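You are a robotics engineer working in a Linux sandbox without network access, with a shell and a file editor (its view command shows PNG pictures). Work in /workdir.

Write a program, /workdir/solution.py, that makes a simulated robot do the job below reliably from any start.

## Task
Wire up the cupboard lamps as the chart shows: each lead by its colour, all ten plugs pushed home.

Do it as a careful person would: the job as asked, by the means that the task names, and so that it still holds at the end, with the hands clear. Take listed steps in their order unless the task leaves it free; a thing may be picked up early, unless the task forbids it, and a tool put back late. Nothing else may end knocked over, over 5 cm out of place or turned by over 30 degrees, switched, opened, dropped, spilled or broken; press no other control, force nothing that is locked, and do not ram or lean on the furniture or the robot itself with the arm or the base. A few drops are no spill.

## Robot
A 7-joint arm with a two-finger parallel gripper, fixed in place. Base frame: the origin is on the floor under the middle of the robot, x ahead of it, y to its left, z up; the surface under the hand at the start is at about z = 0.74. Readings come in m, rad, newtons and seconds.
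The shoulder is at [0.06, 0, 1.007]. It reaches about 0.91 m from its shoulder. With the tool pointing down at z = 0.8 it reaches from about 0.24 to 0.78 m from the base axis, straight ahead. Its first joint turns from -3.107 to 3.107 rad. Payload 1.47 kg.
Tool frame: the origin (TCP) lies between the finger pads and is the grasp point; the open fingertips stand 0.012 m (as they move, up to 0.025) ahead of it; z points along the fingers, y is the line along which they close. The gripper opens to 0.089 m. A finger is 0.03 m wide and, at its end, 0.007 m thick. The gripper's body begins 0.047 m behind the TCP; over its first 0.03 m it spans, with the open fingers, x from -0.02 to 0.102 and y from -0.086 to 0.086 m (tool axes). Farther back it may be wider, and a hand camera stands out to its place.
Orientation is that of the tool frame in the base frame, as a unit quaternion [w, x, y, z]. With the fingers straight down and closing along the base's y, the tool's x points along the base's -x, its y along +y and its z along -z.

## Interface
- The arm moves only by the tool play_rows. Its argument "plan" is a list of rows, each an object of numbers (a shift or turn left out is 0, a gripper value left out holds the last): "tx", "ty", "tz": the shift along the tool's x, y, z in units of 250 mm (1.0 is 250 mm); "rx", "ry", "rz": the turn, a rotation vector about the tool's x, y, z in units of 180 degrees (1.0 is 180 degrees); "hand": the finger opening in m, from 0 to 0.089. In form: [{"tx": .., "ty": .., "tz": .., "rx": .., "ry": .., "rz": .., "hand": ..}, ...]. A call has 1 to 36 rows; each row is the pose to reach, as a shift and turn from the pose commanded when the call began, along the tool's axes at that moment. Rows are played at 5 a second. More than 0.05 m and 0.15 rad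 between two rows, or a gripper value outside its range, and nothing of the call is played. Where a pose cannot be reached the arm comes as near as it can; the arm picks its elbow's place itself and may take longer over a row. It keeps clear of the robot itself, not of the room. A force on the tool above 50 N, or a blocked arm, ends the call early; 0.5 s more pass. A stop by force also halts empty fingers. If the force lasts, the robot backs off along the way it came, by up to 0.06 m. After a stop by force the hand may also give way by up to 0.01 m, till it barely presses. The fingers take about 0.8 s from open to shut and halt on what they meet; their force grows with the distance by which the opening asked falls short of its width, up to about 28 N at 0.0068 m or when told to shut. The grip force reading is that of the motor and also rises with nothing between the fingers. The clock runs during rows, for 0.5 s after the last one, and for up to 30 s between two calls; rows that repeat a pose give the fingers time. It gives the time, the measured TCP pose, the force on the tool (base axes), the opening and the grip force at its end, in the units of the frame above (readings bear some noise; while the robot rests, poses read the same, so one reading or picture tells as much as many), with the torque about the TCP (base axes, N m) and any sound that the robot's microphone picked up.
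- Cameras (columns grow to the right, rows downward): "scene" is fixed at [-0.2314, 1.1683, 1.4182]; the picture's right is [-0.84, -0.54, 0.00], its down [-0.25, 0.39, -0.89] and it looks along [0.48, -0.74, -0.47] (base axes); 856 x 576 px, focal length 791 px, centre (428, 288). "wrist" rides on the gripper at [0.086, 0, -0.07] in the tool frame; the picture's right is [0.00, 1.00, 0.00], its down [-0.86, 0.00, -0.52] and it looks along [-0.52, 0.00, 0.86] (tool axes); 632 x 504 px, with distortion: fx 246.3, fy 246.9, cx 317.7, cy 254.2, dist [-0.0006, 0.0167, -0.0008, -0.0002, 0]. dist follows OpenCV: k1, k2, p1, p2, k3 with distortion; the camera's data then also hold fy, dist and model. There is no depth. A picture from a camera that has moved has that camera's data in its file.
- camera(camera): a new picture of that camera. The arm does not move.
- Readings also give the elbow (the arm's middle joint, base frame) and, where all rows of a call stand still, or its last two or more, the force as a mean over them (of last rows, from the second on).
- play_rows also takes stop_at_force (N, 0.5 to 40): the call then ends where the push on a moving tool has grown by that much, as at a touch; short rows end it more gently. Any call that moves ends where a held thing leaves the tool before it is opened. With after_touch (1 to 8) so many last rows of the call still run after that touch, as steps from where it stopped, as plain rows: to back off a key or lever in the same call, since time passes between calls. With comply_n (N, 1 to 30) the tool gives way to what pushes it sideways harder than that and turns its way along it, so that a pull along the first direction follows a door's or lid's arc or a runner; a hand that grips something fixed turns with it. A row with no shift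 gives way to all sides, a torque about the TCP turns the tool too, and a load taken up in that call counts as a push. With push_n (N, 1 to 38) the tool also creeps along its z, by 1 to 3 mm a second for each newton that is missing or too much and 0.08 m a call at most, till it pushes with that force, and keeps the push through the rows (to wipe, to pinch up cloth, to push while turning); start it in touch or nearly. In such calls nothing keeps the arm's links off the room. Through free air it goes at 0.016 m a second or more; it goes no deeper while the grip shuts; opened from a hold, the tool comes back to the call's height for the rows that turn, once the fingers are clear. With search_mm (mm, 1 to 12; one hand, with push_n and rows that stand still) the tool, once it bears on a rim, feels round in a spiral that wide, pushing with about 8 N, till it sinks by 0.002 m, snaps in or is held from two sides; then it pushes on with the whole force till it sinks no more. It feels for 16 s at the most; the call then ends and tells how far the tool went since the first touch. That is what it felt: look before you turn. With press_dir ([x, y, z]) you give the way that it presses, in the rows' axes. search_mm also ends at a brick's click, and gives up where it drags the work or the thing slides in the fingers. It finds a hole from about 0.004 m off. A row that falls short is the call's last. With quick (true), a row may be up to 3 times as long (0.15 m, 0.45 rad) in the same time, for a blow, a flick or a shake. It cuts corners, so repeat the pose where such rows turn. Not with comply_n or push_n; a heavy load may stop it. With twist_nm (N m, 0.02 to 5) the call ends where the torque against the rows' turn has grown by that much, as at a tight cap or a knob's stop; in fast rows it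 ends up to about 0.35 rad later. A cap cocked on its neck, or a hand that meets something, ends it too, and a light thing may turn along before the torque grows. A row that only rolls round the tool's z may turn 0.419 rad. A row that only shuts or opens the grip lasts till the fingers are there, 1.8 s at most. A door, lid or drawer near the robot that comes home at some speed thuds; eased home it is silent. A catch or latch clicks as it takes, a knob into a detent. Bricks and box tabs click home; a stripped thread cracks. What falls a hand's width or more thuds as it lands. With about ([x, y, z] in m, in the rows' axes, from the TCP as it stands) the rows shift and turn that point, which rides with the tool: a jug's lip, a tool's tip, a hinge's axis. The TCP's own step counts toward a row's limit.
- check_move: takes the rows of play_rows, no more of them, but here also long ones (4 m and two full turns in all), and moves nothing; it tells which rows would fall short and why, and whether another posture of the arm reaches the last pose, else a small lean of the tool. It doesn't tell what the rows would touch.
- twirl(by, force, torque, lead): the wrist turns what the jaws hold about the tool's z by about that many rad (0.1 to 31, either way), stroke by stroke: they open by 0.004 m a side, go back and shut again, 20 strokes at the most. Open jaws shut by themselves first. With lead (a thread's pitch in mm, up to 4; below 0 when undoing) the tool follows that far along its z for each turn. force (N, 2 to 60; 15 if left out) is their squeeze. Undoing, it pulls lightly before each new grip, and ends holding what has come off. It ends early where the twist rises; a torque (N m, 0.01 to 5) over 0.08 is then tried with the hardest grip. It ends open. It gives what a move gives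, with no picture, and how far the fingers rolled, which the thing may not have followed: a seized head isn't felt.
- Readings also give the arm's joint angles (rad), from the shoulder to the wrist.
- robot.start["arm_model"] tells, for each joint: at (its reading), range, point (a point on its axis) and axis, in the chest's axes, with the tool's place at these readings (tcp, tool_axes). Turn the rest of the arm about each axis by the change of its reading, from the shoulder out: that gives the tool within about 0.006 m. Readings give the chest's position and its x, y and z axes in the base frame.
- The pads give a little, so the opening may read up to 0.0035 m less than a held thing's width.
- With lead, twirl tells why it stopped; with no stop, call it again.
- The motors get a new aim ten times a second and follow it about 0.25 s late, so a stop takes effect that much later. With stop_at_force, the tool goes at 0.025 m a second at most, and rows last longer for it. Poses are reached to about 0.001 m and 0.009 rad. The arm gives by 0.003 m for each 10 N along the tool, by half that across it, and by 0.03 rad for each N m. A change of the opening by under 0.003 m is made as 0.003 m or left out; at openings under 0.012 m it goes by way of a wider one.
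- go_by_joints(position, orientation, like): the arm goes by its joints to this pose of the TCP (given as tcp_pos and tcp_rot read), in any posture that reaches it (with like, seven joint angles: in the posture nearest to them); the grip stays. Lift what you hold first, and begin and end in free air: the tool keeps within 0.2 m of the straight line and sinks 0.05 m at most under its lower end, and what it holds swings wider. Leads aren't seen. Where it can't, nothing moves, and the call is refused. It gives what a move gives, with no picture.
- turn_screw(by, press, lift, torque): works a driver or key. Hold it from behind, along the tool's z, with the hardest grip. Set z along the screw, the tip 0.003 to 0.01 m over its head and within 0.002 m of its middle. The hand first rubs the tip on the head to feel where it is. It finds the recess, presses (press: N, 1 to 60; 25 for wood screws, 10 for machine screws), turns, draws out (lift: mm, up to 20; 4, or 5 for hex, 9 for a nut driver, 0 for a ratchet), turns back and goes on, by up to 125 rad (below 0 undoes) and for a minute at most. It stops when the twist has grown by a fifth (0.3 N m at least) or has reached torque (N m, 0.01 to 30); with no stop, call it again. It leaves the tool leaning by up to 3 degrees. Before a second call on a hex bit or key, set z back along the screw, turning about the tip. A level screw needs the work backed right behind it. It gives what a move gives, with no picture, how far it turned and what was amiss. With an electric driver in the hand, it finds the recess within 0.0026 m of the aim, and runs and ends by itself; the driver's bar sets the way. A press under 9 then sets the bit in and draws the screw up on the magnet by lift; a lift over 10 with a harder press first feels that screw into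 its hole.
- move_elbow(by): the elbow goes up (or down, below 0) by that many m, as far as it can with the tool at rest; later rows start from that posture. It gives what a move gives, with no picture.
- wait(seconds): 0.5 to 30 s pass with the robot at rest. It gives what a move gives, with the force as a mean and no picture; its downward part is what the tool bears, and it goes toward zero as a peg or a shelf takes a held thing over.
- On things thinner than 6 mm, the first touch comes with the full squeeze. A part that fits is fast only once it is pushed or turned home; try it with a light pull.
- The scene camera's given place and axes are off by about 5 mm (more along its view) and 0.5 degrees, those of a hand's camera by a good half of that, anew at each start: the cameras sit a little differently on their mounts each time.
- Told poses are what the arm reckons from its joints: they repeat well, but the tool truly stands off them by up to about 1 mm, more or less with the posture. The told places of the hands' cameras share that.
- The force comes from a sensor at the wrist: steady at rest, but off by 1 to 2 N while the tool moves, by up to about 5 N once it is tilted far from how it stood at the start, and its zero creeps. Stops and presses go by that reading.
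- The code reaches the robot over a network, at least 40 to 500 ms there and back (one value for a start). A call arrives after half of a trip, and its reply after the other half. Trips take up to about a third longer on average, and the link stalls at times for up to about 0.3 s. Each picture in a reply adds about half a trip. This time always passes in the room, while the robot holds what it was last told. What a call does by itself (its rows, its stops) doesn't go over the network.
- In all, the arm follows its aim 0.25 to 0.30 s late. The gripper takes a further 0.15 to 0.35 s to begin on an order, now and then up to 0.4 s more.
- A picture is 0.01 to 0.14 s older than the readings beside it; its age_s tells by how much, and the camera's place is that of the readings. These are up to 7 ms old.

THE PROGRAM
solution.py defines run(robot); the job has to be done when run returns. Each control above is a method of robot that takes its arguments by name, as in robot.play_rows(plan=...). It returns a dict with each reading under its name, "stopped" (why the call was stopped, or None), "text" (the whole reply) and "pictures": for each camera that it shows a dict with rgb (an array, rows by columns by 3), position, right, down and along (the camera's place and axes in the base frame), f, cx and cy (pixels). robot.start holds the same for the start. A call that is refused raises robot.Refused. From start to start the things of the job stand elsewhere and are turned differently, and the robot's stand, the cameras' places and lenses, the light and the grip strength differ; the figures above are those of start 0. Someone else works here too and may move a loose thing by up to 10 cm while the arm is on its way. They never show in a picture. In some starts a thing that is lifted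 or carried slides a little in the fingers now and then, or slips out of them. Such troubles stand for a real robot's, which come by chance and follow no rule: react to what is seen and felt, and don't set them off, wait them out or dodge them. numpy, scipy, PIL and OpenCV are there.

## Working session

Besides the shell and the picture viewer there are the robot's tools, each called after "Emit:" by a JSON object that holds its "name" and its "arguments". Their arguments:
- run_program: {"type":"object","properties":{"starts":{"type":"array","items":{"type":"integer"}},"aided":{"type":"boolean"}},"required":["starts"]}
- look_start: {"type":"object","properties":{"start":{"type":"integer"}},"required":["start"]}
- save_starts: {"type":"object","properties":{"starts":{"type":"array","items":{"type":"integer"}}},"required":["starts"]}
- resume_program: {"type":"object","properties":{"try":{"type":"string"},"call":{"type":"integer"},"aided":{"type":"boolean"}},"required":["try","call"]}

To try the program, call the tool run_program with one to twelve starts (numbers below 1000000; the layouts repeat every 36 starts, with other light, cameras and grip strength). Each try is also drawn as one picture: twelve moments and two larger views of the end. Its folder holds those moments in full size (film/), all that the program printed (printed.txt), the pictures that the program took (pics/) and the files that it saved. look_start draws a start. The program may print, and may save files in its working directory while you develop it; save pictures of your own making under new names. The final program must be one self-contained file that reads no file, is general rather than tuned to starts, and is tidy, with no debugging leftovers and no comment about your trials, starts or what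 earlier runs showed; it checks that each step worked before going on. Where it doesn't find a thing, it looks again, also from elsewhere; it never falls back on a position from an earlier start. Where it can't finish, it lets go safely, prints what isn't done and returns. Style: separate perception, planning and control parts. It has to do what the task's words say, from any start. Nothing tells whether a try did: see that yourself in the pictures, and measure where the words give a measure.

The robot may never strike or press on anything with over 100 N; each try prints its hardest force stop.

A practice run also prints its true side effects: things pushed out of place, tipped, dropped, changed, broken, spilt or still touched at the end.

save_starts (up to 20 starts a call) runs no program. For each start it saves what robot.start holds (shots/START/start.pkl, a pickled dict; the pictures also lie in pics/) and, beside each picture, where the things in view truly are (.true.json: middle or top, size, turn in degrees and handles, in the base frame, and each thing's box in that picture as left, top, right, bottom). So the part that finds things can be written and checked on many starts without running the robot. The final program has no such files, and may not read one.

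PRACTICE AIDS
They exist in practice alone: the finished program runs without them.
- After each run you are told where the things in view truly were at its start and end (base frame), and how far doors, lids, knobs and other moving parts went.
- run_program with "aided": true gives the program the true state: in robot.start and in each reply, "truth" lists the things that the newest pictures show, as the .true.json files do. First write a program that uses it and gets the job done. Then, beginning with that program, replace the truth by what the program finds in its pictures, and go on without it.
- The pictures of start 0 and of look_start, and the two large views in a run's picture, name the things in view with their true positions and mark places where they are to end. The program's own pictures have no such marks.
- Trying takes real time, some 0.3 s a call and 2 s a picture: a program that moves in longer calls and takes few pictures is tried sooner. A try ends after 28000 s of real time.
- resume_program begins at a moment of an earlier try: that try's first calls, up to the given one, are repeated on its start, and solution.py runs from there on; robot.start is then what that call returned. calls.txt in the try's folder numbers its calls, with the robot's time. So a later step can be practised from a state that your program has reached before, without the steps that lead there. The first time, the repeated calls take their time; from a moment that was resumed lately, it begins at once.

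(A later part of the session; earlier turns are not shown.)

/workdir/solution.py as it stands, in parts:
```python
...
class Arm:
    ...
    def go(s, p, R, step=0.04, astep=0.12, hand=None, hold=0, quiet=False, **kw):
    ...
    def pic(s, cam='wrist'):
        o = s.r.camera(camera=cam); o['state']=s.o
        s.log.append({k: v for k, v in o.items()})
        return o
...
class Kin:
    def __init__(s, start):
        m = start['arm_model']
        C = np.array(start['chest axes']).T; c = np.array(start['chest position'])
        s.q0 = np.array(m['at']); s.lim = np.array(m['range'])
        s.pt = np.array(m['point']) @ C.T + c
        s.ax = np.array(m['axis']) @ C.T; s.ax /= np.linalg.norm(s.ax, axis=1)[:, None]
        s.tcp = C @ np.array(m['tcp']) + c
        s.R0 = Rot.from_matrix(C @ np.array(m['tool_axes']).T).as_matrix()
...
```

```bash
mkdir -p /workdir/src; cd /workdir
cat > src/00_head.py <<'EOF'
"""Wire up the cupboard lamps: read the chart, then plug in both ends of the five leads.

Perception finds the rail, its sockets, the chart and the plugs in wrist pictures.
Planning chooses viewpoints, grasps, the order of work and where loose ends are laid.
Control moves the arm, checks each step and repeats what did not work.
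"""
from dataclasses import dataclass
from functools import cached_property, lru_cache
from itertools import product

import cv2
import numpy as np
from scipy.ndimage import maximum_filter
from scipy.optimize import least_squares, linear_sum_assignment
from scipy.spatial.transform import Rotation

# ======================================================================================
# Dimensions of the kit (m) and geometry
# ======================================================================================

TABLE_Z = 0.74
UP = np.array([0.0, 0.0, 1.0])

# Rail frame: the origin is on the table under the first socket; x runs along the rail to the
# lamps, y into the sockets, z up.
SOCKETS = {"power unit OUT": 0.0, "dimmer IN": 0.085, "dimmer OUT": 0.135, "splitter IN": 0.22,
           "splitter A": 0.265, "splitter B": 0.30, "splitter C": 0.335,
           "sink lamp": 0.44, "rack lamp": 0.54, "coffee lamp": 0.64}
SOCKET_HEIGHT = 0.036
RAIL_SPAN, RAIL_DEPTH, RAIL_HEIGHT, CLAMP = (-0.114, 0.706), (-0.003, 0.089), 0.018, 0.022
UNIT_DEPTH = 0.072
UNITS = ((-0.085, 0.026, 0.058), (0.065, 0.155, 0.058), (0.2, 0.361, 0.058),  # from, to, top
         (0.404, 0.476, 0.065), (0.504, 0.576, 0.065), (0.604, 0.676, 0.065))

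CHART_WIDTH, CHART_LENGTH, CHART_LEAN, CHART_BASE = 0.42, 0.293, np.radians(25), 0.193

# Plug frame: the origin is in the middle of the square body; x points to the barrel's tip.
PLUG_HALF, PLUG_FRONT, PLUG_TIP, PLUG_TAIL = 0.0064, 0.014, 0.024, -0.024
LEAD_LENGTH = {"black": 0.204, "grey": 0.204, "red": 0.224, "yellow": 0.375, "blue": 0.545}
COLOURS = tuple(LEAD_LENGTH)


def unit(v):
    return v / np.linalg.norm(v, axis=-1, keepdims=True)


def ramp(x, low, high):
    return np.clip((x - low) / (high - low), 0.0, 1.0)


def wrap(angle):
    return (angle + np.pi) % (2 * np.pi) - np.pi


def turn(rotvec):
    return cv2.Rodrigues(np.array(rotvec, float))[0]


def turn_between(a, b):
    """The rotation vector, in the axes of a, that takes orientation a to b."""
    return Rotation.from_matrix(a.T @ b).as_rotvec()


@dataclass
class Frame:
    """A place p with axes R (as columns)."""
    p: np.ndarray
    R: np.ndarray

    def __matmul__(self, other):
        return Frame(self.out(other.p), self.R @ other.R)

    def inverse(self):
        return Frame(-self.p @ self.R, self.R.T)

    def out(self, points):
        return np.asarray(points, float) @ self.R.T + self.p

    def into(self, points):
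        return (np.asarray(points, float) - self.p) @ self.R

    def shifted(self, by):
        return Frame(self.p + by, self.R)

    def offset(self, shift=(0, 0, 0), rotvec=(0, 0, 0)):
        """This frame, shifted and turned along its own axes."""
        return self @ Frame(np.array(shift, float), turn(rotvec))


def level_frame(x, y, z, yaw):
    return Frame(np.array([x, y, z], float), turn([0, 0, yaw]))


@dataclass
class Box:
    frame: Frame
    low: tuple
    high: tuple

    def distance(self, points):
        """Signed distance of points from the box."""
        local = self.frame.into(points)
        gap = np.maximum(self.low - local, local - self.high)
        return np.linalg.norm(np.maximum(gap, 0), axis=-1) + np.minimum(gap.max(axis=-1), 0)

    def corners(self):
        return self.frame.out(list(product(*zip(self.low, self.high))))

    def hit(self, origin, rays):
        """How far each ray goes till it meets the box (inf for a miss)."""
        start = self.frame.into(origin)
        near, far = 0.0, np.inf
        for axis in range(3):
            slope = rays @ self.frame.R[:, axis].astype(np.float32) + 1e-9
            a = float(self.low[axis] - start[axis]) / slope
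            b = float(self.high[axis] - start[axis]) / slope
            near, far = np.maximum(near, np.minimum(a, b)), np.minimum(far, np.maximum(a, b))
        return np.where(near < far, near, np.inf)


def plug_box(frame):
    return Box(frame, (PLUG_TAIL, -PLUG_HALF, -PLUG_HALF), (PLUG_FRONT + 0.006, PLUG_HALF, PLUG_HALF))


def fingertip_z(opening):
    """How far the fingertips stand ahead of the TCP: the fingers swing on parallel links."""
    return np.sqrt(0.055 ** 2 - (opening / 2 - 0.009) ** 2) - 0.030


def hand_parts(opening):
    """The gripper as convex parts, each given by the corners of its two end faces (tool frame)."""
    def slab(z, half_x, y_low, y_high, x=0.0):
        return [(x - half_x, y_low, z), (x + half_x, y_low, z), (x + half_x, y_high, z), (x - half_x, y_high, z)]

    y, tip = opening / 2, fingertip_z(opening)
    sections = [slab(tip, 0.015, y, y + 0.007), slab(tip - 0.036, 0.016, y, y + 0.014),
                slab(tip - 0.058, 0.017, y, y + 0.035), slab(-0.09, 0.018, 0.01, 0.062)]
    finger = [np.array(a + b) for a, b in zip(sections, sections[1:])]
    body = [slab(-0.047, 0.022, -0.035, 0.035), slab(-0.075, 0.038, -0.052, 0.052), slab(-0.30, 0.06, -0.055, 0.055)]
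    camera = slab(-0.05, 0.02, -0.022, 0.022, 0.085) + slab(-0.10, 0.025, -0.022, 0.022, 0.085)
    return (finger + [part * [1, -1, 1] for part in finger]
            + [np.array(a + b) for a, b in zip(body, body[1:])] + [np.array(camera)])


class Bench:
    """What stands still: the rail, the table top and the chart, as far as they are known."""

    def __init__(self):
        self.rail = None
        self.chart = None  # level frame at the middle of the chart's foot, axes like the rail's
        self.top = ((RAIL_SPAN[0] - 0.2, -0.2), (RAIL_SPAN[1] + 0.15, 0.3))  # table, in the rail frame

    def rail_boxes(self):
        if self.rail is None:
            return []
        (x0, x1), (y0, y1) = RAIL_SPAN, RAIL_DEPTH
        return ([Box(self.rail, (x0, y0, 0), (x1, y1, RAIL_HEIGHT)),
                 Box(self.rail, (x0 - CLAMP, 0.027, 0), (x1 + CLAMP, 0.06, RAIL_HEIGHT + 0.003))]
                + [Box(self.rail, (a, 0, 0), (b, UNIT_DEPTH, top)) for a, b, top in UNITS])

    def chart_sheet(self):
        """The chart's face: x to the right, y up the sheet, z out of it."""
        return self.chart.offset(rotvec=(np.pi / 2 - CHART_LEAN, 0, 0))

    def chart_boxes(self):
        if self.chart is None:
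            return []
        half = CHART_WIDTH / 2 + 0.005
        return [Box(self.chart_sheet(), (-half, 0, -0.03), (half, CHART_LENGTH + 0.005, 0.003)),
                Box(self.chart, (-half, 0, 0), (half, CHART_BASE, 0.01))]

    def boxes(self):
        return self.rail_boxes() + self.chart_boxes()

    def table_margin(self, points):
        """How far points lie inside the table's edges."""
        local = self.rail.into(points)[..., :2]
        return np.minimum(local - self.top[0], self.top[1] - local).min(axis=-1)

    def seat(self, socket):
        """The frame of a plug that is home in this socket."""
        return self.rail.offset((SOCKETS[socket], -PLUG_FRONT, SOCKET_HEIGHT), (0, 0, np.pi / 2))


EOF
cat > src/10_view.py <<'EOF'
# ======================================================================================
# Perception: pictures
# ======================================================================================

@lru_cache(maxsize=4)
def pixel_rays(shape, focal, centre, dist):
    """The unit ray of each pixel, in the camera's axes."""
    matrix = np.array([[focal[0], 0, centre[0]], [0, focal[1], centre[1]], [0, 0, 1]])
    pixels = np.indices(shape)[::-1].reshape(2, -1).T.astype(np.float32)
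    flat = cv2.undistortPoints(pixels[:, None], matrix, np.array(dist))[:, 0]
    return unit(np.c_[flat, np.ones(len(flat))]).reshape(*shape, 3).astype(np.float32)


def blur(image, sigma):
    return cv2.GaussianBlur(np.asarray(image, np.float32), (0, 0), sigma)


def local_mean(image, weight, sigma, default):
    """A wide weighted blur, which tends to the default where there is no weight."""
    size = image.shape[1::-1]
    weight = weight.astype(np.float32)[..., None]
    stack = cv2.resize(np.dstack([image * weight, weight]), None, fx=0.25, fy=0.25, interpolation=cv2.INTER_AREA)
    stack = blur(stack, sigma / 4)
    mean = (stack[..., :-1] + 0.01 * default) / (stack[..., -1:] + 0.01)
    return cv2.resize(mean.astype(np.float32), size)


class View:
    """One wrist picture, with its camera and what its pixels show.

    `mount` is how the camera truly sits relative to its told place: a shift and a turn.
    """

    def __init__(self, picture, tool, opening, bench, mount):
        self.picture, self.tool, self.opening, self.bench = picture, tool, opening, bench
        self.rgb = np.asarray(picture["rgb"])
        self.shape = self.rgb.shape[:2]
        axes = np.array([picture["right"], picture["down"], picture["along"]], float).T
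        self.told = Frame(np.array(picture["position"], float), Rotation.from_matrix(axes).as_matrix())
        self.camera = self.told.offset(mount[:3], mount[3:])
        self.focal = (float(picture["f"]), float(picture.get("fy", picture["f"])))
        self.centre = (float(picture["cx"]), float(picture["cy"]))
        self.dist = tuple(float(k) for k in picture.get("dist", np.zeros(5)))

    def renewed(self, mount):
        """The same picture, read with what is now known of the camera and the bench."""
        return View(self.picture, self.tool, self.opening, self.bench, mount)

    def project(self, points, camera=None):
        local = (camera or self.camera).into(points)
        depth = np.maximum(local[..., 2], 1e-3)
        x, y = np.clip(local[..., 0] / depth, -4, 4), np.clip(local[..., 1] / depth, -4, 4)
        k1, k2, p1, p2, k3 = self.dist
        r2 = x * x + y * y
        gain = 1 + r2 * (k1 + r2 * (k2 + r2 * k3))
        bent = [x * gain + 2 * p1 * x * y + p2 * (r2 + 2 * x * x), y * gain + p1 * (r2 + 2 * y * y) + 2 * p2 * x * y]
        return np.stack(bent, axis=-1) * self.focal + self.centre

    def sample(self, image, points):
        """The image's values where a 2-D array of points shows; 0 outside the picture."""
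        pixels = self.project(points).astype(np.float32)
        return cv2.remap(np.asarray(image, np.float32), pixels[..., 0], pixels[..., 1], cv2.INTER_LINEAR)

    def outline(self, parts, margin):
        """Mask of convex parts, widened by a margin in pixels."""
        mask = np.zeros(self.shape, np.uint8)
        for part in parts:
            cv2.fillConvexPoly(mask, cv2.convexHull(np.round(self.project(part)).astype(np.int32)), 1)
        return cv2.dilate(mask, np.ones((2 * margin + 1,) * 2, np.uint8)) > 0

    @cached_property
    def rays(self):
        return pixel_rays(self.shape, self.focal, self.centre, self.dist) @ self.camera.R.T.astype(np.float32)

    @cached_property
    def open_sight(self):
        """The pixels that the gripper doesn't cover."""
        parts = hand_parts(self.opening)
        fingers = self.outline([self.tool.out(part) for part in parts[:6]], 6)
        palm_row = self.project(self.tool.out([0.024, 0, -0.047]))[1]
        fingers[int(min(palm_row, 0.84 * self.shape[0])):] = True
        return ~fingers

    @cached_property
    def rail_range(self):
        """For each pixel, how far away the rail or a unit on it is."""
        return self._range(self.bench.rail_boxes())

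    @cached_property
    def chart_range(self):
        return self._range(self.bench.chart_boxes())

    def _range(self, boxes):
        coarse = np.ascontiguousarray(self.rays[::2, ::2])
        nearest = np.full(coarse.shape[:2], np.inf, np.float32)
        for box in boxes:
            nearest = np.minimum(nearest, box.hit(self.camera.p, coarse))
        nearest = cv2.erode(np.minimum(nearest, 9).astype(np.float32), np.ones((3, 3), np.uint8))
        return nearest.repeat(2, 0).repeat(2, 1)[:self.shape[0], :self.shape[1]]

    @cached_property
    def over_table(self):
        """The pixels in open sight whose rays end on the table top, unless something stands on it."""
        reach = (self.camera.p[2] - TABLE_Z) / np.maximum(-self.rays[..., 2], 0.02)
        if self.bench.rail is None:
            inside = reach < 0.7
        else:
            inside = self.bench.table_margin(self.camera.p + self.rays * reach[..., None]) > 0.003
        return inside & self.open_sight & (self.chart_range > 5)

    @cached_property
    def on_table(self):
        return self.over_table & (self.rail_range > 5)

    @cached_property
    def tones(self):
        """Per pixel: log red over green, log green over blue, log brightness."""
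        level = np.log(blur(self.rgb, 0.7) + 6)
        return np.dstack([level[..., 0] - level[..., 1], level[..., 1] - level[..., 2], level[..., 1]])

    @cached_property
    def wood(self):
        """The tones of the bare table near each pixel, with its light, shade and sheen."""
        region = self.on_table if self.on_table.sum() > 2000 else self.open_sight
        warmth = self.tones[..., 0] + self.tones[..., 1]
        low, high = np.percentile(warmth[region], [40, 90])
        usual = np.median(self.tones[region & (warmth >= low) & (warmth <= high)], axis=0)
        off = self.tones - usual
        bare = region & (warmth > 0.55 * (usual[0] + usual[1])) & (off[..., 0] < 0.15) & (off[..., 1] < 0.2)
        bare = cv2.erode(bare.astype(np.uint8), np.ones((3, 3), np.uint8))
        return local_mean(self.tones, bare, 12, usual)

    @cached_property
    def relative(self):
        return self.tones - self.wood

    @cached_property
    def paleness(self):
        """0 for wood, about 1 for anything white, grey or black."""
        return -(self.relative[..., 0] + self.relative[..., 1]) / np.clip(self.wood[..., 0] + self.wood[..., 1], 0.3, 0.62)

    @cached_property
    def evidence(self):
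        """For each lead colour, how much each pixel shows it (0 to 1); black and grey look alike here."""
        red_green, green_blue = self.relative[..., 0], self.relative[..., 1]
        blue = ramp(-(self.tones[..., 0] + self.tones[..., 1]) - 0.4 * (red_green + green_blue), 0.45, 0.85)
        red = ramp(red_green - 0.3 * np.maximum(green_blue, 0), 0.1, 0.36)
        yellow = ramp(green_blue - np.abs(red_green), 0.14, 0.46)
        plain = ramp(self.paleness, 0.25, 0.7) * (1 - blue) * (1 - red)
        return {"red": red, "yellow": yellow, "blue": blue, "black": plain, "grey": plain}

    def telling(self, colour, distance):
        """The pixels that tell whether there is something of this colour at this distance."""
        if colour in ("black", "grey"):
            return self.on_table
        return self.open_sight & (self.rail_range > distance) & (self.chart_range > 5)


def grid(frame, xs, ys, z=0.0):
    """Points of a plane in this frame; rows go along y."""
    x, y = np.meshgrid(xs, ys)
    return frame.out(np.dstack([x, y, np.full_like(x, z)]))


def mosaic(views, images, masks, points):
    """The mean of the images over the points, nearer views counting more; and where anything was seen."""
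    total = weights = 0.0
    for view, image, mask in zip(views, images, masks):
        weight = (view.sample(mask, points) > 0.99) / np.linalg.norm(points - view.camera.p, axis=-1) ** 6
        values = view.sample(image, points).reshape(*weight.shape, -1)
        total, weights = total + values * weight[..., None], weights + weight
    return (total / np.maximum(weights, 1e-9)[..., None]).astype(np.float32), weights > 0


def peak(scores):
    """Row and column of the highest score, to a fraction of a pixel."""
    index = np.unravel_index(scores.argmax(), scores.shape)
    place = np.array(index, float)
    for axis, line in enumerate((scores[:, index[1]], scores[index[0]])):
        i = index[axis]
        if 0 < i < len(line) - 1:
            place[axis] += 0.5 * (line[i - 1] - line[i + 1]) / min(line[i - 1] - 2 * line[i] + line[i + 1], -1e-9)
    return place


EOF
cat > src/20_bench.py <<'EOF'
# ======================================================================================
# Perception: rail, sockets, table and chart
# ======================================================================================

def match_on_table(views, images, masks, around, spans, z, pattern, pattern_spans, step=0.004):
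    """Find a pattern(x, y) on a level plane, turned by up to 20 degrees from the frame `around`.

    Returns the pattern's frame and the correlation.
    """
    xs, ys = (np.arange(a, b, step) for a, b in spans)
    px, py = (np.arange(a, b, step) for a, b in pattern_spans)
    template = blur(pattern(*np.meshgrid(px, py)), 0.8)
    middle = np.array([xs.mean(), ys.mean(), 0])
    best = None, -1.0

    def trial(angle):
        frame = around.offset(middle, (0, 0, angle)).offset(-middle)
        picture, _ = mosaic(views, images, masks, grid(frame, xs, ys, z))
        scores = np.nan_to_num(cv2.matchTemplate(picture, template, cv2.TM_CCOEFF_NORMED))
        row, column = peak(scores)
        return frame.offset((xs[0] + column * step - px[0], ys[0] + row * step - py[0], 0)), scores.max()

    angle = 0.0
    for reach, count in ((20, 11), (2, 5), (0.5, 3)):
        for candidate in angle + np.radians(np.linspace(-reach, reach, count)):
            found = trial(candidate)
            if found[1] > best[1]:
                best, angle = found, candidate
    return best


def between(x, low, high):
    return (x >= low) & (x <= high)


def find_rail(views):
    """The rail's frame, to a few mm: a pale strip on the wood with one dark and five bright units."""
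    def pattern(x, y):
        strip = between(x, *RAIL_SPAN) & between(y, -0.003, 0.083)
        shade = -0.2 * strip
        for index, (a, b, _) in enumerate(UNITS):
            shade[between(x, a, b) & between(y, 0, UNIT_DEPTH)] = 0.3 if index else -0.6
        return np.dstack([strip, shade])

    images = [blur(np.dstack([np.clip(view.paleness, 0, 1), np.clip(view.relative[..., 2], -0.7, 0.4)]), 1.5)
              for view in views]
    frame, score = match_on_table(
        views, images, [view.open_sight for view in views], level_frame(0, 0, TABLE_Z, -np.pi / 2),
        ((-0.92, 0.56), (0.22, 0.95)), 0.052, pattern, ((-0.16, 0.75), (-0.04, 0.125)))
    return frame if score > 0.5 else None


def spot_sockets(view, rail, slack):
    """(socket index, pixel) of each socket's ring that the view shows within `slack` of its expected place."""
    step, half = 0.00035, 24
    radius = np.hypot(*np.meshgrid(*[np.arange(-half, half + 1) * step] * 2))
    shifts = int(slack / step)
    offsets = np.arange(-half - shifts, half + shifts + 1) * step
    grey = view.rgb.astype(np.float32).mean(axis=2)
    found = []
    for index, along in enumerate(SOCKETS.values()):
        face = rail.offset((along, 0, SOCKET_HEIGHT), (np.pi / 2, 0, 0))
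        sight = face.into(view.camera.p)
        if np.linalg.norm(sight) > 0.26 or unit(sight)[2] < 0.35:
            continue
        if view.sample(view.open_sight, grid(face, [-0.008, 0.008], [-0.008, 0.008])).min() < 1:
            continue
        ring, housing = (0.75, 1.0) if index else (1.0, 0.3)
        template = blur(np.select([radius < 0.0033, radius < 0.0074], [0.0, ring], housing), 1.5)
        scores = cv2.matchTemplate(view.sample(grey, grid(face, offsets, offsets)), template, cv2.TM_CCOEFF_NORMED)
        place = peak(scores) - shifts
        if scores.max() > 0.88 and np.abs(place).max() < shifts - 1:
            found.append((index, view.project(face.out([place[1] * step, place[0] * step, 0]))))
    return found


def fit_sockets(views, rail, mount):
    """Refine the rail's frame and the camera's mount so that all socket sightings agree.

    Returns both, and whether the sightings bear the result out.
    """
    places = np.array([(along, 0, SOCKET_HEIGHT) for along in SOCKETS.values()])
    spread = np.array([0.02, 0.02, 0.0007, 0.05] + [0.004] * 3 + [0.008] * 3)
    start, x = rail, np.r_[np.zeros(4), mount]
    for slack in (0.012, 0.004, 0.003):
        sightings = [(view, spot_sockets(view.renewed(x[4:]), rail, slack)) for view in views]
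        sightings = [(view, [i for i, _ in seen], np.array([px for _, px in seen])) for view, seen in sightings if seen]
        if len(sightings) < 3:
            return start, mount, False

        def errors(x):
            sockets = start.offset(x[:3], (0, 0, x[3])).out(places)
            misses = [view.project(sockets[indices], view.told.offset(x[4:7], x[7:])) - pixels
                      for view, indices, pixels in sightings]
            return np.r_[np.concatenate(misses).ravel() / 0.5, x / spread]

        fit = least_squares(errors, x, x_scale=spread, loss="soft_l1")
        x = fit.x
        rail = start.offset(x[:3], (0, 0, x[3]))
    seen = {index for _, indices, _ in sightings for index in indices}
    sound = len(seen) >= 9 and np.median(np.abs(fit.fun[:-len(x)])) < 1.2
    return rail.shifted(UP * (TABLE_Z - rail.p[2])), x[4:], sound


def find_table(views, bench):
    """The corners of the table top in the rail frame, as far as the wood can be seen to go."""
    step = 0.004
    xs, ys = np.arange(-0.36, 0.96, step), np.arange(-0.36, -0.02, step)
    tones, seen = mosaic(views, [blur(view.tones, 1.5) for view in views], [view.open_sight for view in views],
                         grid(bench.rail, xs, ys))
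    near = seen & between(xs, *RAIL_SPAN) & between(ys, -0.12, -0.03)[:, None]
    usual = np.median(tones[near], axis=0)
    wood = seen & (tones[..., 1] > 0.68 * usual[1]) & (tones[..., 0] > 0.55 * usual[0])

    def edge(is_wood, places):
        return places[np.argmax(np.cumsum(is_wood - 0.5))]

    columns = between(xs, *RAIL_SPAN)
    front = edge((wood[:, columns].sum(axis=1) / np.maximum(seen[:, columns].sum(axis=1), 1))[::-1], ys[::-1])
    share = wood[ys > front].sum(axis=0) / np.maximum(seen[ys > front].sum(axis=0), 1)
    left, right = edge(share[xs < 0][::-1], xs[xs < 0][::-1]), edge(share[xs > 0], xs[xs > 0])
    return (left, front), (right, bench.top[1][1])


def find_chart(views, bench):
    """The frame of the chart's foot: a straight pale edge behind the rail."""
    def pattern(x, y):
        return (np.abs(x) < CHART_WIDTH / 2) & (y > 0)

    images = [np.clip(view.paleness, 0, 1) * (1 - view.evidence["blue"]) * ramp(view.relative[..., 2], -0.5, -0.15)
              for view in views]
    frame, score = match_on_table(
        views, images, [view.open_sight & (view.rail_range > 5) for view in views], bench.rail,
        ((-0.3, 0.9), (0.05, 0.4)), 0.002, pattern, ((-0.25, 0.25), (-0.028, 0.024)), step=0.003)
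    return frame if score > 0.6 else None


EOF
cat > src/40_plan.py <<'EOF'
# ======================================================================================
# Planning: the arm's reach and the hand's room
# ======================================================================================

FINGERS_DOWN = np.diag([1.0, -1.0, -1.0])
CAMERA_PLACE = np.array([0.086, 0.0, -0.07])
CAMERA_TILT = np.radians(31)
LOOK_OPENING = 0.024


def tool_axes(yaw, roll=0.0, pitch=0.0):
    """Fingers down with the camera's side towards `yaw`; a pitch leans the fingers that way."""
    return turn([0, 0, yaw]) @ turn([roll, 0, 0]) @ turn([0, -pitch, 0]) @ FINGERS_DOWN


class Kinematics:
    """The arm's joints, solved with the elbow up over the line from the shoulder to the wrist."""

    FREE = [0, 1, 3, 4, 5, 6]

    def __init__(self, start):
        model = start["arm_model"]
        chest = Frame(np.array(start["chest position"]), np.array(start["chest axes"]).T)
        self.zero = np.array(model["at"])
        self.points, self.axes = chest.out(model["point"]), unit(np.array(model["axis"]) @ chest.R.T)
        axes = Rotation.from_matrix(chest.R @ np.array(model["tool_axes"]).T).as_matrix()
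        self.tool = Frame(chest.out(model["tcp"]), axes)
        self.shoulder = self.points[1]
        self.limits = np.array(model["range"]) + [0.05, -0.05]
        self.limits[3, 0] = 0.68  # the elbow stays bent
        self.limits[5, 0] = 0.12  # the wrist stays bent

    def bearing(self, point):
        return np.arctan2(point[1] - self.shoulder[1], point[0] - self.shoulder[0])

    def forward(self, joints):
        moved, points, axes = Frame(np.zeros(3), np.eye(3)), [], []
        for point, axis, change in zip(self.points, self.axes, joints - self.zero):
            points.append(moved.out(point))
            axes.append(moved.R @ axis)
            rotation = turn(axis * change)
            moved = moved @ Frame(point - rotation @ point, rotation)
        return moved @ self.tool, np.array(points), np.array(axes)

    def solve(self, pose):
        """Joint angles for this tool pose, or None if it is out of easy reach."""
        if np.linalg.norm(pose.out([0, 0, -0.247]) - self.shoulder) > 0.73:
            return None
        _, _, _, yaw, _, _ = self.coordinates(pose)
        bearing = self.bearing(pose.p)
        joints = np.array([bearing, 0, 0, 2.0, 0, 1.1, np.clip(bearing - yaw, -3.0, 3.0)])
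        for _ in range(25):
            tool, points, axes = self.forward(joints)
            error = np.r_[pose.p - tool.p, 0.3 * tool.R @ turn_between(tool.R, pose.R)]
            if np.linalg.norm(error) < 3e-4:
                return joints if np.all(between(joints, *self.limits.T)) else None
            jacobian = np.r_[np.cross(axes, tool.p - points).T, 0.3 * axes.T][:, self.FREE]
            change = jacobian.T @ np.linalg.solve(jacobian @ jacobian.T + 1e-4 * np.eye(6), error)
            joints[self.FREE] += change * min(1.0, 0.5 / np.abs(change).max())
        return None

    def coordinates(self, pose):
        """Place, yaw, roll and pitch; between two of these the last joint never meets its end."""
        yaw, roll, pitch = Rotation.from_matrix(pose.R @ FINGERS_DOWN).as_euler("ZXY")
        bearing = self.bearing(pose.p)
        return np.r_[pose.p, bearing + wrap(yaw - bearing), roll, -pitch]

    def blend(self, a, b, shares):
        """Poses on the way from a to b."""
        first, last = self.coordinates(a), self.coordinates(b)
        return [Frame(c[:3], tool_axes(*c[3:])) for c in first + np.outer(shares, last - first)]


@lru_cache(maxsize=16)
def hand_points(opening):
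    """Points all over the gripper's surface, densest on the fingers."""
    points = []
    for part in hand_parts(opening):
        count = 7 if part[:, 2].max() > 0 else 5
        shares = np.linspace(0, 1, count)
        for level in shares:
            a, b, c, d = part[:4] + level * (part[4:] - part[:4])
            for u, v in product(shares, repeat=2):
                if level == 0 or u in (0, 1) or v in (0, 1):
                    points.append((1 - v) * (a + u * (b - a)) + v * (d + u * (c - d)))
    return np.array(points)


def clearance(poses, opening, boxes):
    """The least distance of the gripper from the boxes, over these poses."""
    points = np.concatenate([pose.out(hand_points(opening)) for pose in poses])
    return min((box.distance(points).min() for box in boxes), default=np.inf)


def plan_view(kinematics, boxes, eye, target, yaws):
    """A tool pose with the camera at or near the eye and the target in open sight, or None.

    `yaws` are the preferred directions of the camera's side of the hand.
    """
    eye, target = np.array(eye, float), np.array(target, float)
    outward = kinematics.bearing(eye)
    easy = kinematics.shoulder + 0.5 * np.array([np.cos(outward), np.sin(outward), 0])
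    for give in (0.0, 0.03, 0.06, 0.1, 0.15):
        place = eye + give * unit(np.r_[(easy - eye)[:2], 1e-6]) + UP * give / 2
        for yaw, pitch in product([*yaws, outward], (0.0, 0.25, 0.5, 0.75, 1.0, 1.25, -0.25)):
            axes = tool_axes(yaw, 0, pitch)
            pose = Frame(place - axes @ CAMERA_PLACE, axes)
            back, side, ahead = (target - place) @ axes @ turn([0, -CAMERA_TILT, 0]) * [-1, 1, 1]
            if not (between(back, -0.72 * ahead, 0.0) and abs(side) < 0.95 * ahead):
                continue
            if (pose.out(hand_points(LOOK_OPENING))[:, 2].min() > TABLE_Z + 0.05
                    and clearance([pose], LOOK_OPENING, boxes) > 0.015 and kinematics.solve(pose) is not None):
                return pose
    return None


def plan_travel(kinematics, bench, start, goal):
    """Waypoints that take the empty hand from one pose to another, over the rail and round the chart."""
    def raised(pose, height):
        return pose.shifted(UP * max(0.0, height - pose.p[2]))

    def free(route):
        poses = [pose for a, b in zip([start] + route, route) for pose in kinematics.blend(a, b, np.linspace(0, 1, 7))]
        return clearance(poses, LOOK_OPENING, bench.boxes()) >= min(0.015, at_ends - 0.001)

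    at_ends = clearance([start, goal], LOOK_OPENING, bench.boxes())
    low = TABLE_Z + 0.085
    routes = [[raised(start, height), raised(goal, height), goal] for height in (low, low + 0.05)]
    if bench.rail is not None:
        def over_rail(pose):
            along, depth, _ = bench.rail.into(pose.p)
            return raised(pose, low + 0.06).shifted(-bench.rail.R[:, 1] * max(0.0, depth - 0.02))
        routes.append([raised(start, low + 0.06), over_rail(start), over_rail(goal), raised(goal, low + 0.06), goal])
    return next(filter(free, routes), routes[-1])


EOF
cat > src/60_arm.py <<'EOF'
# ======================================================================================
# Control: the arm
# ======================================================================================

class Setback(Exception):
    """A step did not work; the job goes on from a new look."""


class Arm:
    """Moves the tool to poses in the base frame and keeps track of the commanded pose."""

    ROW_TIME, MOST_ROWS = 0.2, 36

    def __init__(self, robot):
        self.robot = robot
        self.kinematics = Kinematics(robot.start)
        self._take(robot.start)
        self.aim = self.pose

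    def _take(self, reply):
        w, x, y, z = reply["tcp_rot"]
        self.reply = reply
        self.pose = Frame(np.array(reply["tcp_pos"], float), Rotation.from_quat([x, y, z, w]).as_matrix())
        self.force = np.array(reply["ft_force"], float)
        self.width = float(reply["width"])
        self.joints = np.array(reply["joint angles"], float)

    def heard(self, *sounds):
        lines = [line for line in self.reply["text"].splitlines() if line.startswith("heard")]
        return any(sound in line for line in lines for sound in sounds)

    def _play(self, poses, hand=None, free=True, **options):
        """Play one row for each pose; tells whether all of them were played and reached."""
        start, rows = self.aim, []
        for pose in poses:
            values = np.r_[start.into(pose.p) / 0.25, turn_between(start.R, pose.R) / np.pi]
            rows.append(dict(zip(("tx", "ty", "tz", "rx", "ry", "rz"), values.tolist())))
            if hand is not None:
                rows[-1]["hand"] = float(hand)
        self._take(self.robot.play_rows(plan=rows, **options))
        text = self.reply["text"]
        complete = not self.reply["stopped"] and "out of reach" not in text
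        if complete:
            self.aim = poses[-1]
            if free:
                self._reconcile()
        elif "on the row's line" in text and len(poses) > 1:
            way = np.array([start.p] + [pose.p for pose in poses])
            dense = np.concatenate([np.linspace(a, b, 20) for a, b in zip(way, way[1:])])
            nearest = np.argmin(np.linalg.norm(dense - self.pose.p, axis=1))
            self.aim = Frame(dense[nearest], poses[nearest // 20].R)
        else:
            self.aim = self.pose
        return complete

    def _reconcile(self):
        """In free air the tool stands where it is commanded to, but for a small scatter."""
        shift, rotvec = self.aim.into(self.pose.p), turn_between(self.aim.R, self.pose.R)
        trust = 1.0 if np.linalg.norm(shift) > 0.002 or np.linalg.norm(rotvec) > 0.02 else 0.25
        self.aim = self.aim.offset(trust * shift, trust * rotvec)

    def move(self, *waypoints, speed=0.2, turn_rate=0.65, hand=None, gently=False, free=True, **options):
        """Go through the waypoints (m/s, rad/s); `gently` eases in and out. Tells whether it got there."""
        poses, last = [], self.aim
        for waypoint in waypoints:
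            change = self.kinematics.coordinates(waypoint) - self.kinematics.coordinates(last)
            seconds = max(np.linalg.norm(change[:3]) / speed, np.linalg.norm(change[3:]) / turn_rate)
            if seconds > 0.02 or waypoint is waypoints[-1]:
                count = int(np.ceil(seconds * (1.6 if gently else 1.0) / self.ROW_TIME + 1e-6))
                shares = np.arange(1, count + 1) / count
                poses += self.kinematics.blend(last, waypoint, 0.5 - 0.5 * np.cos(np.pi * shares) if gently else shares)
                last = waypoint
        poses.append(poses[-1])
        while poses:
            count = 1
            while (count < min(len(poses), self.MOST_ROWS)
                   and np.linalg.norm(turn_between(self.aim.R, poses[count].R)) < 2.8):
                count += 1
            if not self._play(poses[:count], hand, free and count == len(poses), **options):
                return False
            poses = poses[count:]
        return True

    def grip(self, opening):
        self._play([self.aim], opening, free=False)

    def swing_to(self, pose):
        """Go by the joints, ending with the elbow up. Tells whether that was possible."""
        joints = self.kinematics.solve(pose)
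        if joints is None:
            return False
        x, y, z, w = Rotation.from_matrix(pose.R).as_quat().tolist()
        try:
            self._take(self.robot.go_by_joints(position=pose.p.tolist(), orientation=[w, x, y, z], like=joints.tolist()))
        except self.robot.Refused:
            return False
        self.aim = self.pose if self.reply["stopped"] else pose
        return not self.reply["stopped"]

    def elbow_strayed(self):
        return abs(self.joints[2]) > 0.45 or abs(self.joints[4]) > 1.4

    def picture(self):
        return self.robot.camera(camera="wrist")["pictures"]["wrist"]


EOF
cat > src/70_survey.py <<'EOF'
# ======================================================================================
# Control: looking
# ======================================================================================

class Eyes:
    """Takes wrist pictures from chosen places, and surveys the bench."""

    def __init__(self, arm):
        self.arm, self.bench = arm, Bench()
        self.mount = np.zeros(6)
        self.told_mounts = []

    def snap(self):
        """A view from where the hand is."""
        picture = self.arm.picture()
        told = View(picture, self.arm.pose, self.arm.width, self.bench, self.mount).told
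        self.told_mounts.append(self.arm.pose.inverse() @ told)
        in_hand = Frame(np.mean([m.p for m in self.told_mounts], axis=0),
                        Rotation.from_matrix([m.R for m in self.told_mounts]).mean().as_matrix())
        return View(picture, told @ in_hand.inverse(), self.arm.width, self.bench, self.mount)

    def travel(self, pose):
        """Take the empty hand to a pose; tells whether it got there."""
        arm = self.arm
        for _ in range(2):
            route = plan_travel(arm.kinematics, self.bench, arm.aim, pose)
            if arm.move(*route, hand=LOOK_OPENING) and not arm.elbow_strayed():
                return True
            self.straighten()
        return arm.move(*plan_travel(arm.kinematics, self.bench, arm.aim, pose), hand=LOOK_OPENING)

    def straighten(self):
        """Rise into free air and bring the elbow back up."""
        arm = self.arm
        arm.move(arm.aim.shifted(UP * max(0.0, TABLE_Z + 0.2 - arm.aim.p[2])))
        bearing = arm.kinematics.bearing(arm.aim.p)
        place = arm.kinematics.shoulder + [0.4 * np.cos(bearing), 0.4 * np.sin(bearing), -0.02]
        arm.move(Frame(place, arm.aim.R))
        arm.swing_to(Frame(place, tool_axes(bearing)))

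    def look(self, eye, target, yaws=None):
        """A view of the target from about the eye's place, or None."""
        if yaws is None:
            yaws = [self.arm.kinematics.coordinates(self.arm.aim)[3], self.facing()]
        pose = plan_view(self.arm.kinematics, self.bench.boxes(), eye, target, yaws)
        return self.snap() if pose is not None and self.travel(pose) else None

    def look_along(self, stations, yaws=None):
        """Views for (eye, target) pairs in the rail frame, beginning at the nearer end."""
        pairs = [self.bench.rail.out(pair) for pair in stations]
        if np.linalg.norm(pairs[-1][0] - self.arm.aim.p) < np.linalg.norm(pairs[0][0] - self.arm.aim.p):
            pairs.reverse()
        return [view for view in (self.look(eye, target, yaws) for eye, target in pairs) if view is not None]

    def facing(self):
        """The yaw that points into the sockets."""
        inward = self.bench.rail.R[:, 1]
        return np.arctan2(inward[1], inward[0])

    def survey(self):
        """Find the rail and its sockets, the table's edges and the chart."""
        views = []
        for ahead in (0.47, 0.56, 0.38):
            views += self._look_from_above(ahead)
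            self.bench.rail = None
            self.bench.rail = find_rail([view.renewed(self.mount) for view in views])
            if self.bench.rail is not None and self._measure_sockets():
                break
        else:
            raise Setback("the rail and its sockets were not found")
        views = [view.renewed(self.mount) for view in views]
        self.bench.top = find_table(views + self.overview(), self.bench)
        for depth in (None, 0.1, 0.03):
            if depth is not None:
                views += self.look_along([((x, depth, 0.42), (x, 0.22, 0)) for x in (0.05, 0.3, 0.55)], [self.facing()])
            self.bench.chart = find_chart(views, self.bench)
            if self.bench.chart is not None:
                return
        raise Setback("the chart was not found")

    def _look_from_above(self, ahead):
        poses = [Frame(np.array([ahead, side, TABLE_Z + 0.33]), tool_axes(0, 0, CAMERA_TILT)) for side in (0.45, 0.17, -0.11)]
        poses = [pose for pose in poses if self.arm.kinematics.solve(pose) is not None]
        if self.arm.aim.p[1] < 0.17:
            poses.reverse()
        if self.bench.rail is None and not self.told_mounts:
            self.arm.move(self.arm.aim.shifted(UP * max(0.0, TABLE_Z + 0.33 - self.arm.aim.p[2])), hand=LOOK_OPENING)
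            self.arm.swing_to(Frame(poses[0].p - [0.08, 0, 0], tool_axes(0)))
        return [self.snap() for pose in poses if self.travel(pose)]

    def _measure_sockets(self):
        """Look at the sockets with the hand turned three ways, which also shows how the camera sits."""
        views = []
        for depth, height in ((-0.10, 0.16), (-0.12, 0.19)):
            for yaw, shift in ((1.9, -0.03), (-1.9, 0.03), (0.0, 0.0)):
                stations = [((x + shift, depth, height), (x, 0, SOCKET_HEIGHT)) for x in (0.07, 0.28, 0.54)]
                views += self.look_along(stations, [self.facing() + yaw, self.facing() + 0.75 * yaw])
            self.bench.rail, self.mount, sound = fit_sockets(views, self.bench.rail, self.mount)
            if sound:
                return True
        return False

    def overview(self, depth=-0.02, height=0.29):
        """Views that cover the table in front of the rail."""
        stations = [((x, depth, height), (x, depth - 0.08, 0)) for x in (-0.05, 0.17, 0.39, 0.62)]
        return self.look_along(stations, [self.facing()])


EOF
cat > dev/hook.py <<'EOF'

# ---- dev hook ----
import pickle as _pk, time as _tm, traceback as _tb
_LOG = open('log.txt', 'w'); _VIEWS = []; _STATE = {}
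def dlog(*a):
    print(*[np.round(x, 4).tolist() if isinstance(x, np.ndarray) else (round(float(x), 4) if isinstance(x, (float, np.floating)) else x) for x in a], file=_LOG, flush=True)
class _Spy:
    def __init__(s, r): s._r = r; s.start = r.start; s.Refused = r.Refused; s.n = 0; s.truth = None
    def __getattr__(s, name):
        f = getattr(s._r, name)
        def g(**k):
            s.n += 1
            try: o = f(**k)
            except Exception as e:
                dlog('#%d' % s.n, name, 'REFUSED', e); raise
            if name == 'camera': s.truth = o.get('truth')
            else:
                ex = [l[:150] for l in o['text'].split('\n') if not l.startswith(('clock','tcp_','chest','elbow','joints allow','width','finger_f','ft_f','moment','joint ang','mean force'))]
                dlog('  #%d' % s.n, name[:4], len(k.get('plan', [])), {a: b for a, b in k.items() if a in ('stop_at_force',)} or '', 't', o.get('clock'), o.get('tcp_pos'), 'F', o.get('ft_force'), 'w', o.get('width'), 'q', np.round(o.get('joint angles', []), 1), ex or '')
            return o
        return g
_snap = Eyes.snap
def _snap2(self):
    v = _snap(self); v.index = len(_VIEWS); pic = dict(v.picture); pic['rgb'] = cv2.imencode('.png', pic['rgb'])[1]
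    _VIEWS.append(dict(picture=pic, tool=(v.tool.p, v.tool.R), opening=v.opening, truth=self.arm.robot.truth, call=self.arm.robot.n)); _STATE['eyes'] = self
    dlog('  #%d view %d' % (self.arm.robot.n, v.index))
    return v
Eyes.snap = _snap2
def _save():
    e = _STATE.get('eyes')
    if e is None: return
    b = e.bench; fr = lambda f: None if f is None else (f.p, f.R)
    _pk.dump(dict(views=_VIEWS, mount=e.mount, rail=fr(b.rail), chart=fr(b.chart), top=b.top, extra={k: v for k, v in _STATE.items() if k != 'eyes'}), open('data.pkl', 'wb'))
_run = run
def run(robot):
    t = _tm.time(); c = _tm.process_time()
    try: _run(_Spy(robot))
    except Exception:
        dlog(_tb.format_exc()); print(_tb.format_exc()[-600:])
    finally:
        dlog('real', _tm.time() - t, 'cpu', _tm.process_time() - c); _save()
EOF
cat > dev/collect.py <<'EOF'
def run(robot):
    arm = Arm(robot); eyes = Eyes(arm)
    eyes.survey(); b = eyes.bench
    dlog('rail', b.rail.p, eyes.facing(), 'mount', eyes.mount, 'top', np.array(b.top), 'chart', b.chart.p, b.rail.into(b.chart.p))
    _STATE['n_survey'] = len(_VIEWS)
    sheet = b.chart_sheet()
    eyes.look(sheet.out([0, 0.15, 0.33]), sheet.out([0, 0.17, 0]), [eyes.facing()])
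    seen = {}
    for v in _VIEWS:
        for t in v['truth'] or []:
            if t['name'].endswith('plug'): seen[(t['name'], tuple(np.round(t['centre'], 2)))] = t['centre']
    _STATE['close'] = []
    for (name, _), c in sorted(seen.items(), key=lambda kv: kv[1][1])[::2]:
        c = np.array(c); n = len(_VIEWS)
        yaw = np.pi / 2 if c[1] > 0.2 else -np.pi / 2
        u = np.array([np.cos(yaw), np.sin(yaw), 0]); w = np.cross(UP, u)
        eyes.look(c + UP * 0.17 + 0.05 * w, c, [yaw]); eyes.look(c + UP * 0.17 - 0.05 * w, c, [yaw]); eyes.look(c + UP * 0.15 + 0.086 * u, c, [yaw])
        _STATE['close'].append((name, c, list(range(n, len(_VIEWS)))))
EOF
cat > dev/load.py <<'EOF'
import glob, pickle
exec(''.join(open(f).read() for f in sorted(glob.glob('/workdir/src/*.py'))))
np.set_printoptions(precision=4, suppress=True, linewidth=170)
class Data:
    def __init__(s, d):
        D = pickle.load(open(d + '/data.pkl', 'rb')); s.D = D; s.extra = D['extra']; s.mount = D['mount']
        s.bench = Bench(); s.bench.rail = D['rail'] and Frame(*D['rail']); s.bench.chart = D['chart'] and Frame(*D['chart']); s.bench.top = D['top']
    def view(s, i):
        v = s.D['views'][i]; p = dict(v['picture']); p['rgb'] = cv2.imdecode(p['rgb'], 1)
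        w = View(p, Frame(*v['tool']), v['opening'], s.bench, s.mount); w.truth = v['truth']; w.index = i
        return w
def tile(ims, n, path='/workdir/v/a.png'):
    h = max(i.shape[0] for i in ims); w = max(i.shape[1] for i in ims)
    ims = [np.pad(i, ((0, h - i.shape[0]), (0, w - i.shape[1]), (0, 0))) for i in ims]
    ims += [ims[0] * 0] * (-len(ims) % n)
    cv2.imwrite(path, np.vstack([np.hstack(ims[i:i + n]) for i in range(0, len(ims), n)])[:, :, ::-1])
EOF
cat src/*.py dev/collect.py dev/hook.py > solution.py; python3 -c "
exec(open('dev/load.py').read())
import time
d=pickle.load(open('shots/0/start.pkl','rb')); k=Kinematics(d); t=time.time()
print(k.solve(Frame(np.array([.47,.45,1.07]),tool_axes(0,0,CAMERA_TILT))),time.time()-t, len(hand_points(0.024)))
for s in (0,5,11,27):
    L=pickle.load(open(f'runs/006_start{s}/log.pkl','rb')); b=Bench(); V=[]
    for l in L[:3]:
        o=l['state'];w,x,y,z=o['tcp_rot']
        V.append(View(l['pictures']['wrist'],Frame(np.array(o['tcp_pos']),Rotation.from_quat([x,y,z,w]).as_matrix()),o['width'],b,np.zeros(6)))
    t=time.time();r=find_rail(V);print(r and (r.p,r.R[:,1]),time.time()-t)
"
```

```text
[ 0.9727  0.1955  0.      1.6478 -0.5178  1.0357  1.1824] 0.0015540122985839844 1009
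(array([0.4336, 0.4926, 0.74  ]), array([1., 0., 0.])) 0.6077671051025391
(array([0.609 , 0.4924, 0.74  ]), array([1., 0., 0.])) 0.5859508514404297
(array([0.5729, 0.5421, 0.74  ]), array([1., 0., 0.])) 0.568289041519165
(array([0.4777, 0.5913, 0.74  ]), array([1., 0., 0.])) 0.6172165870666504
```

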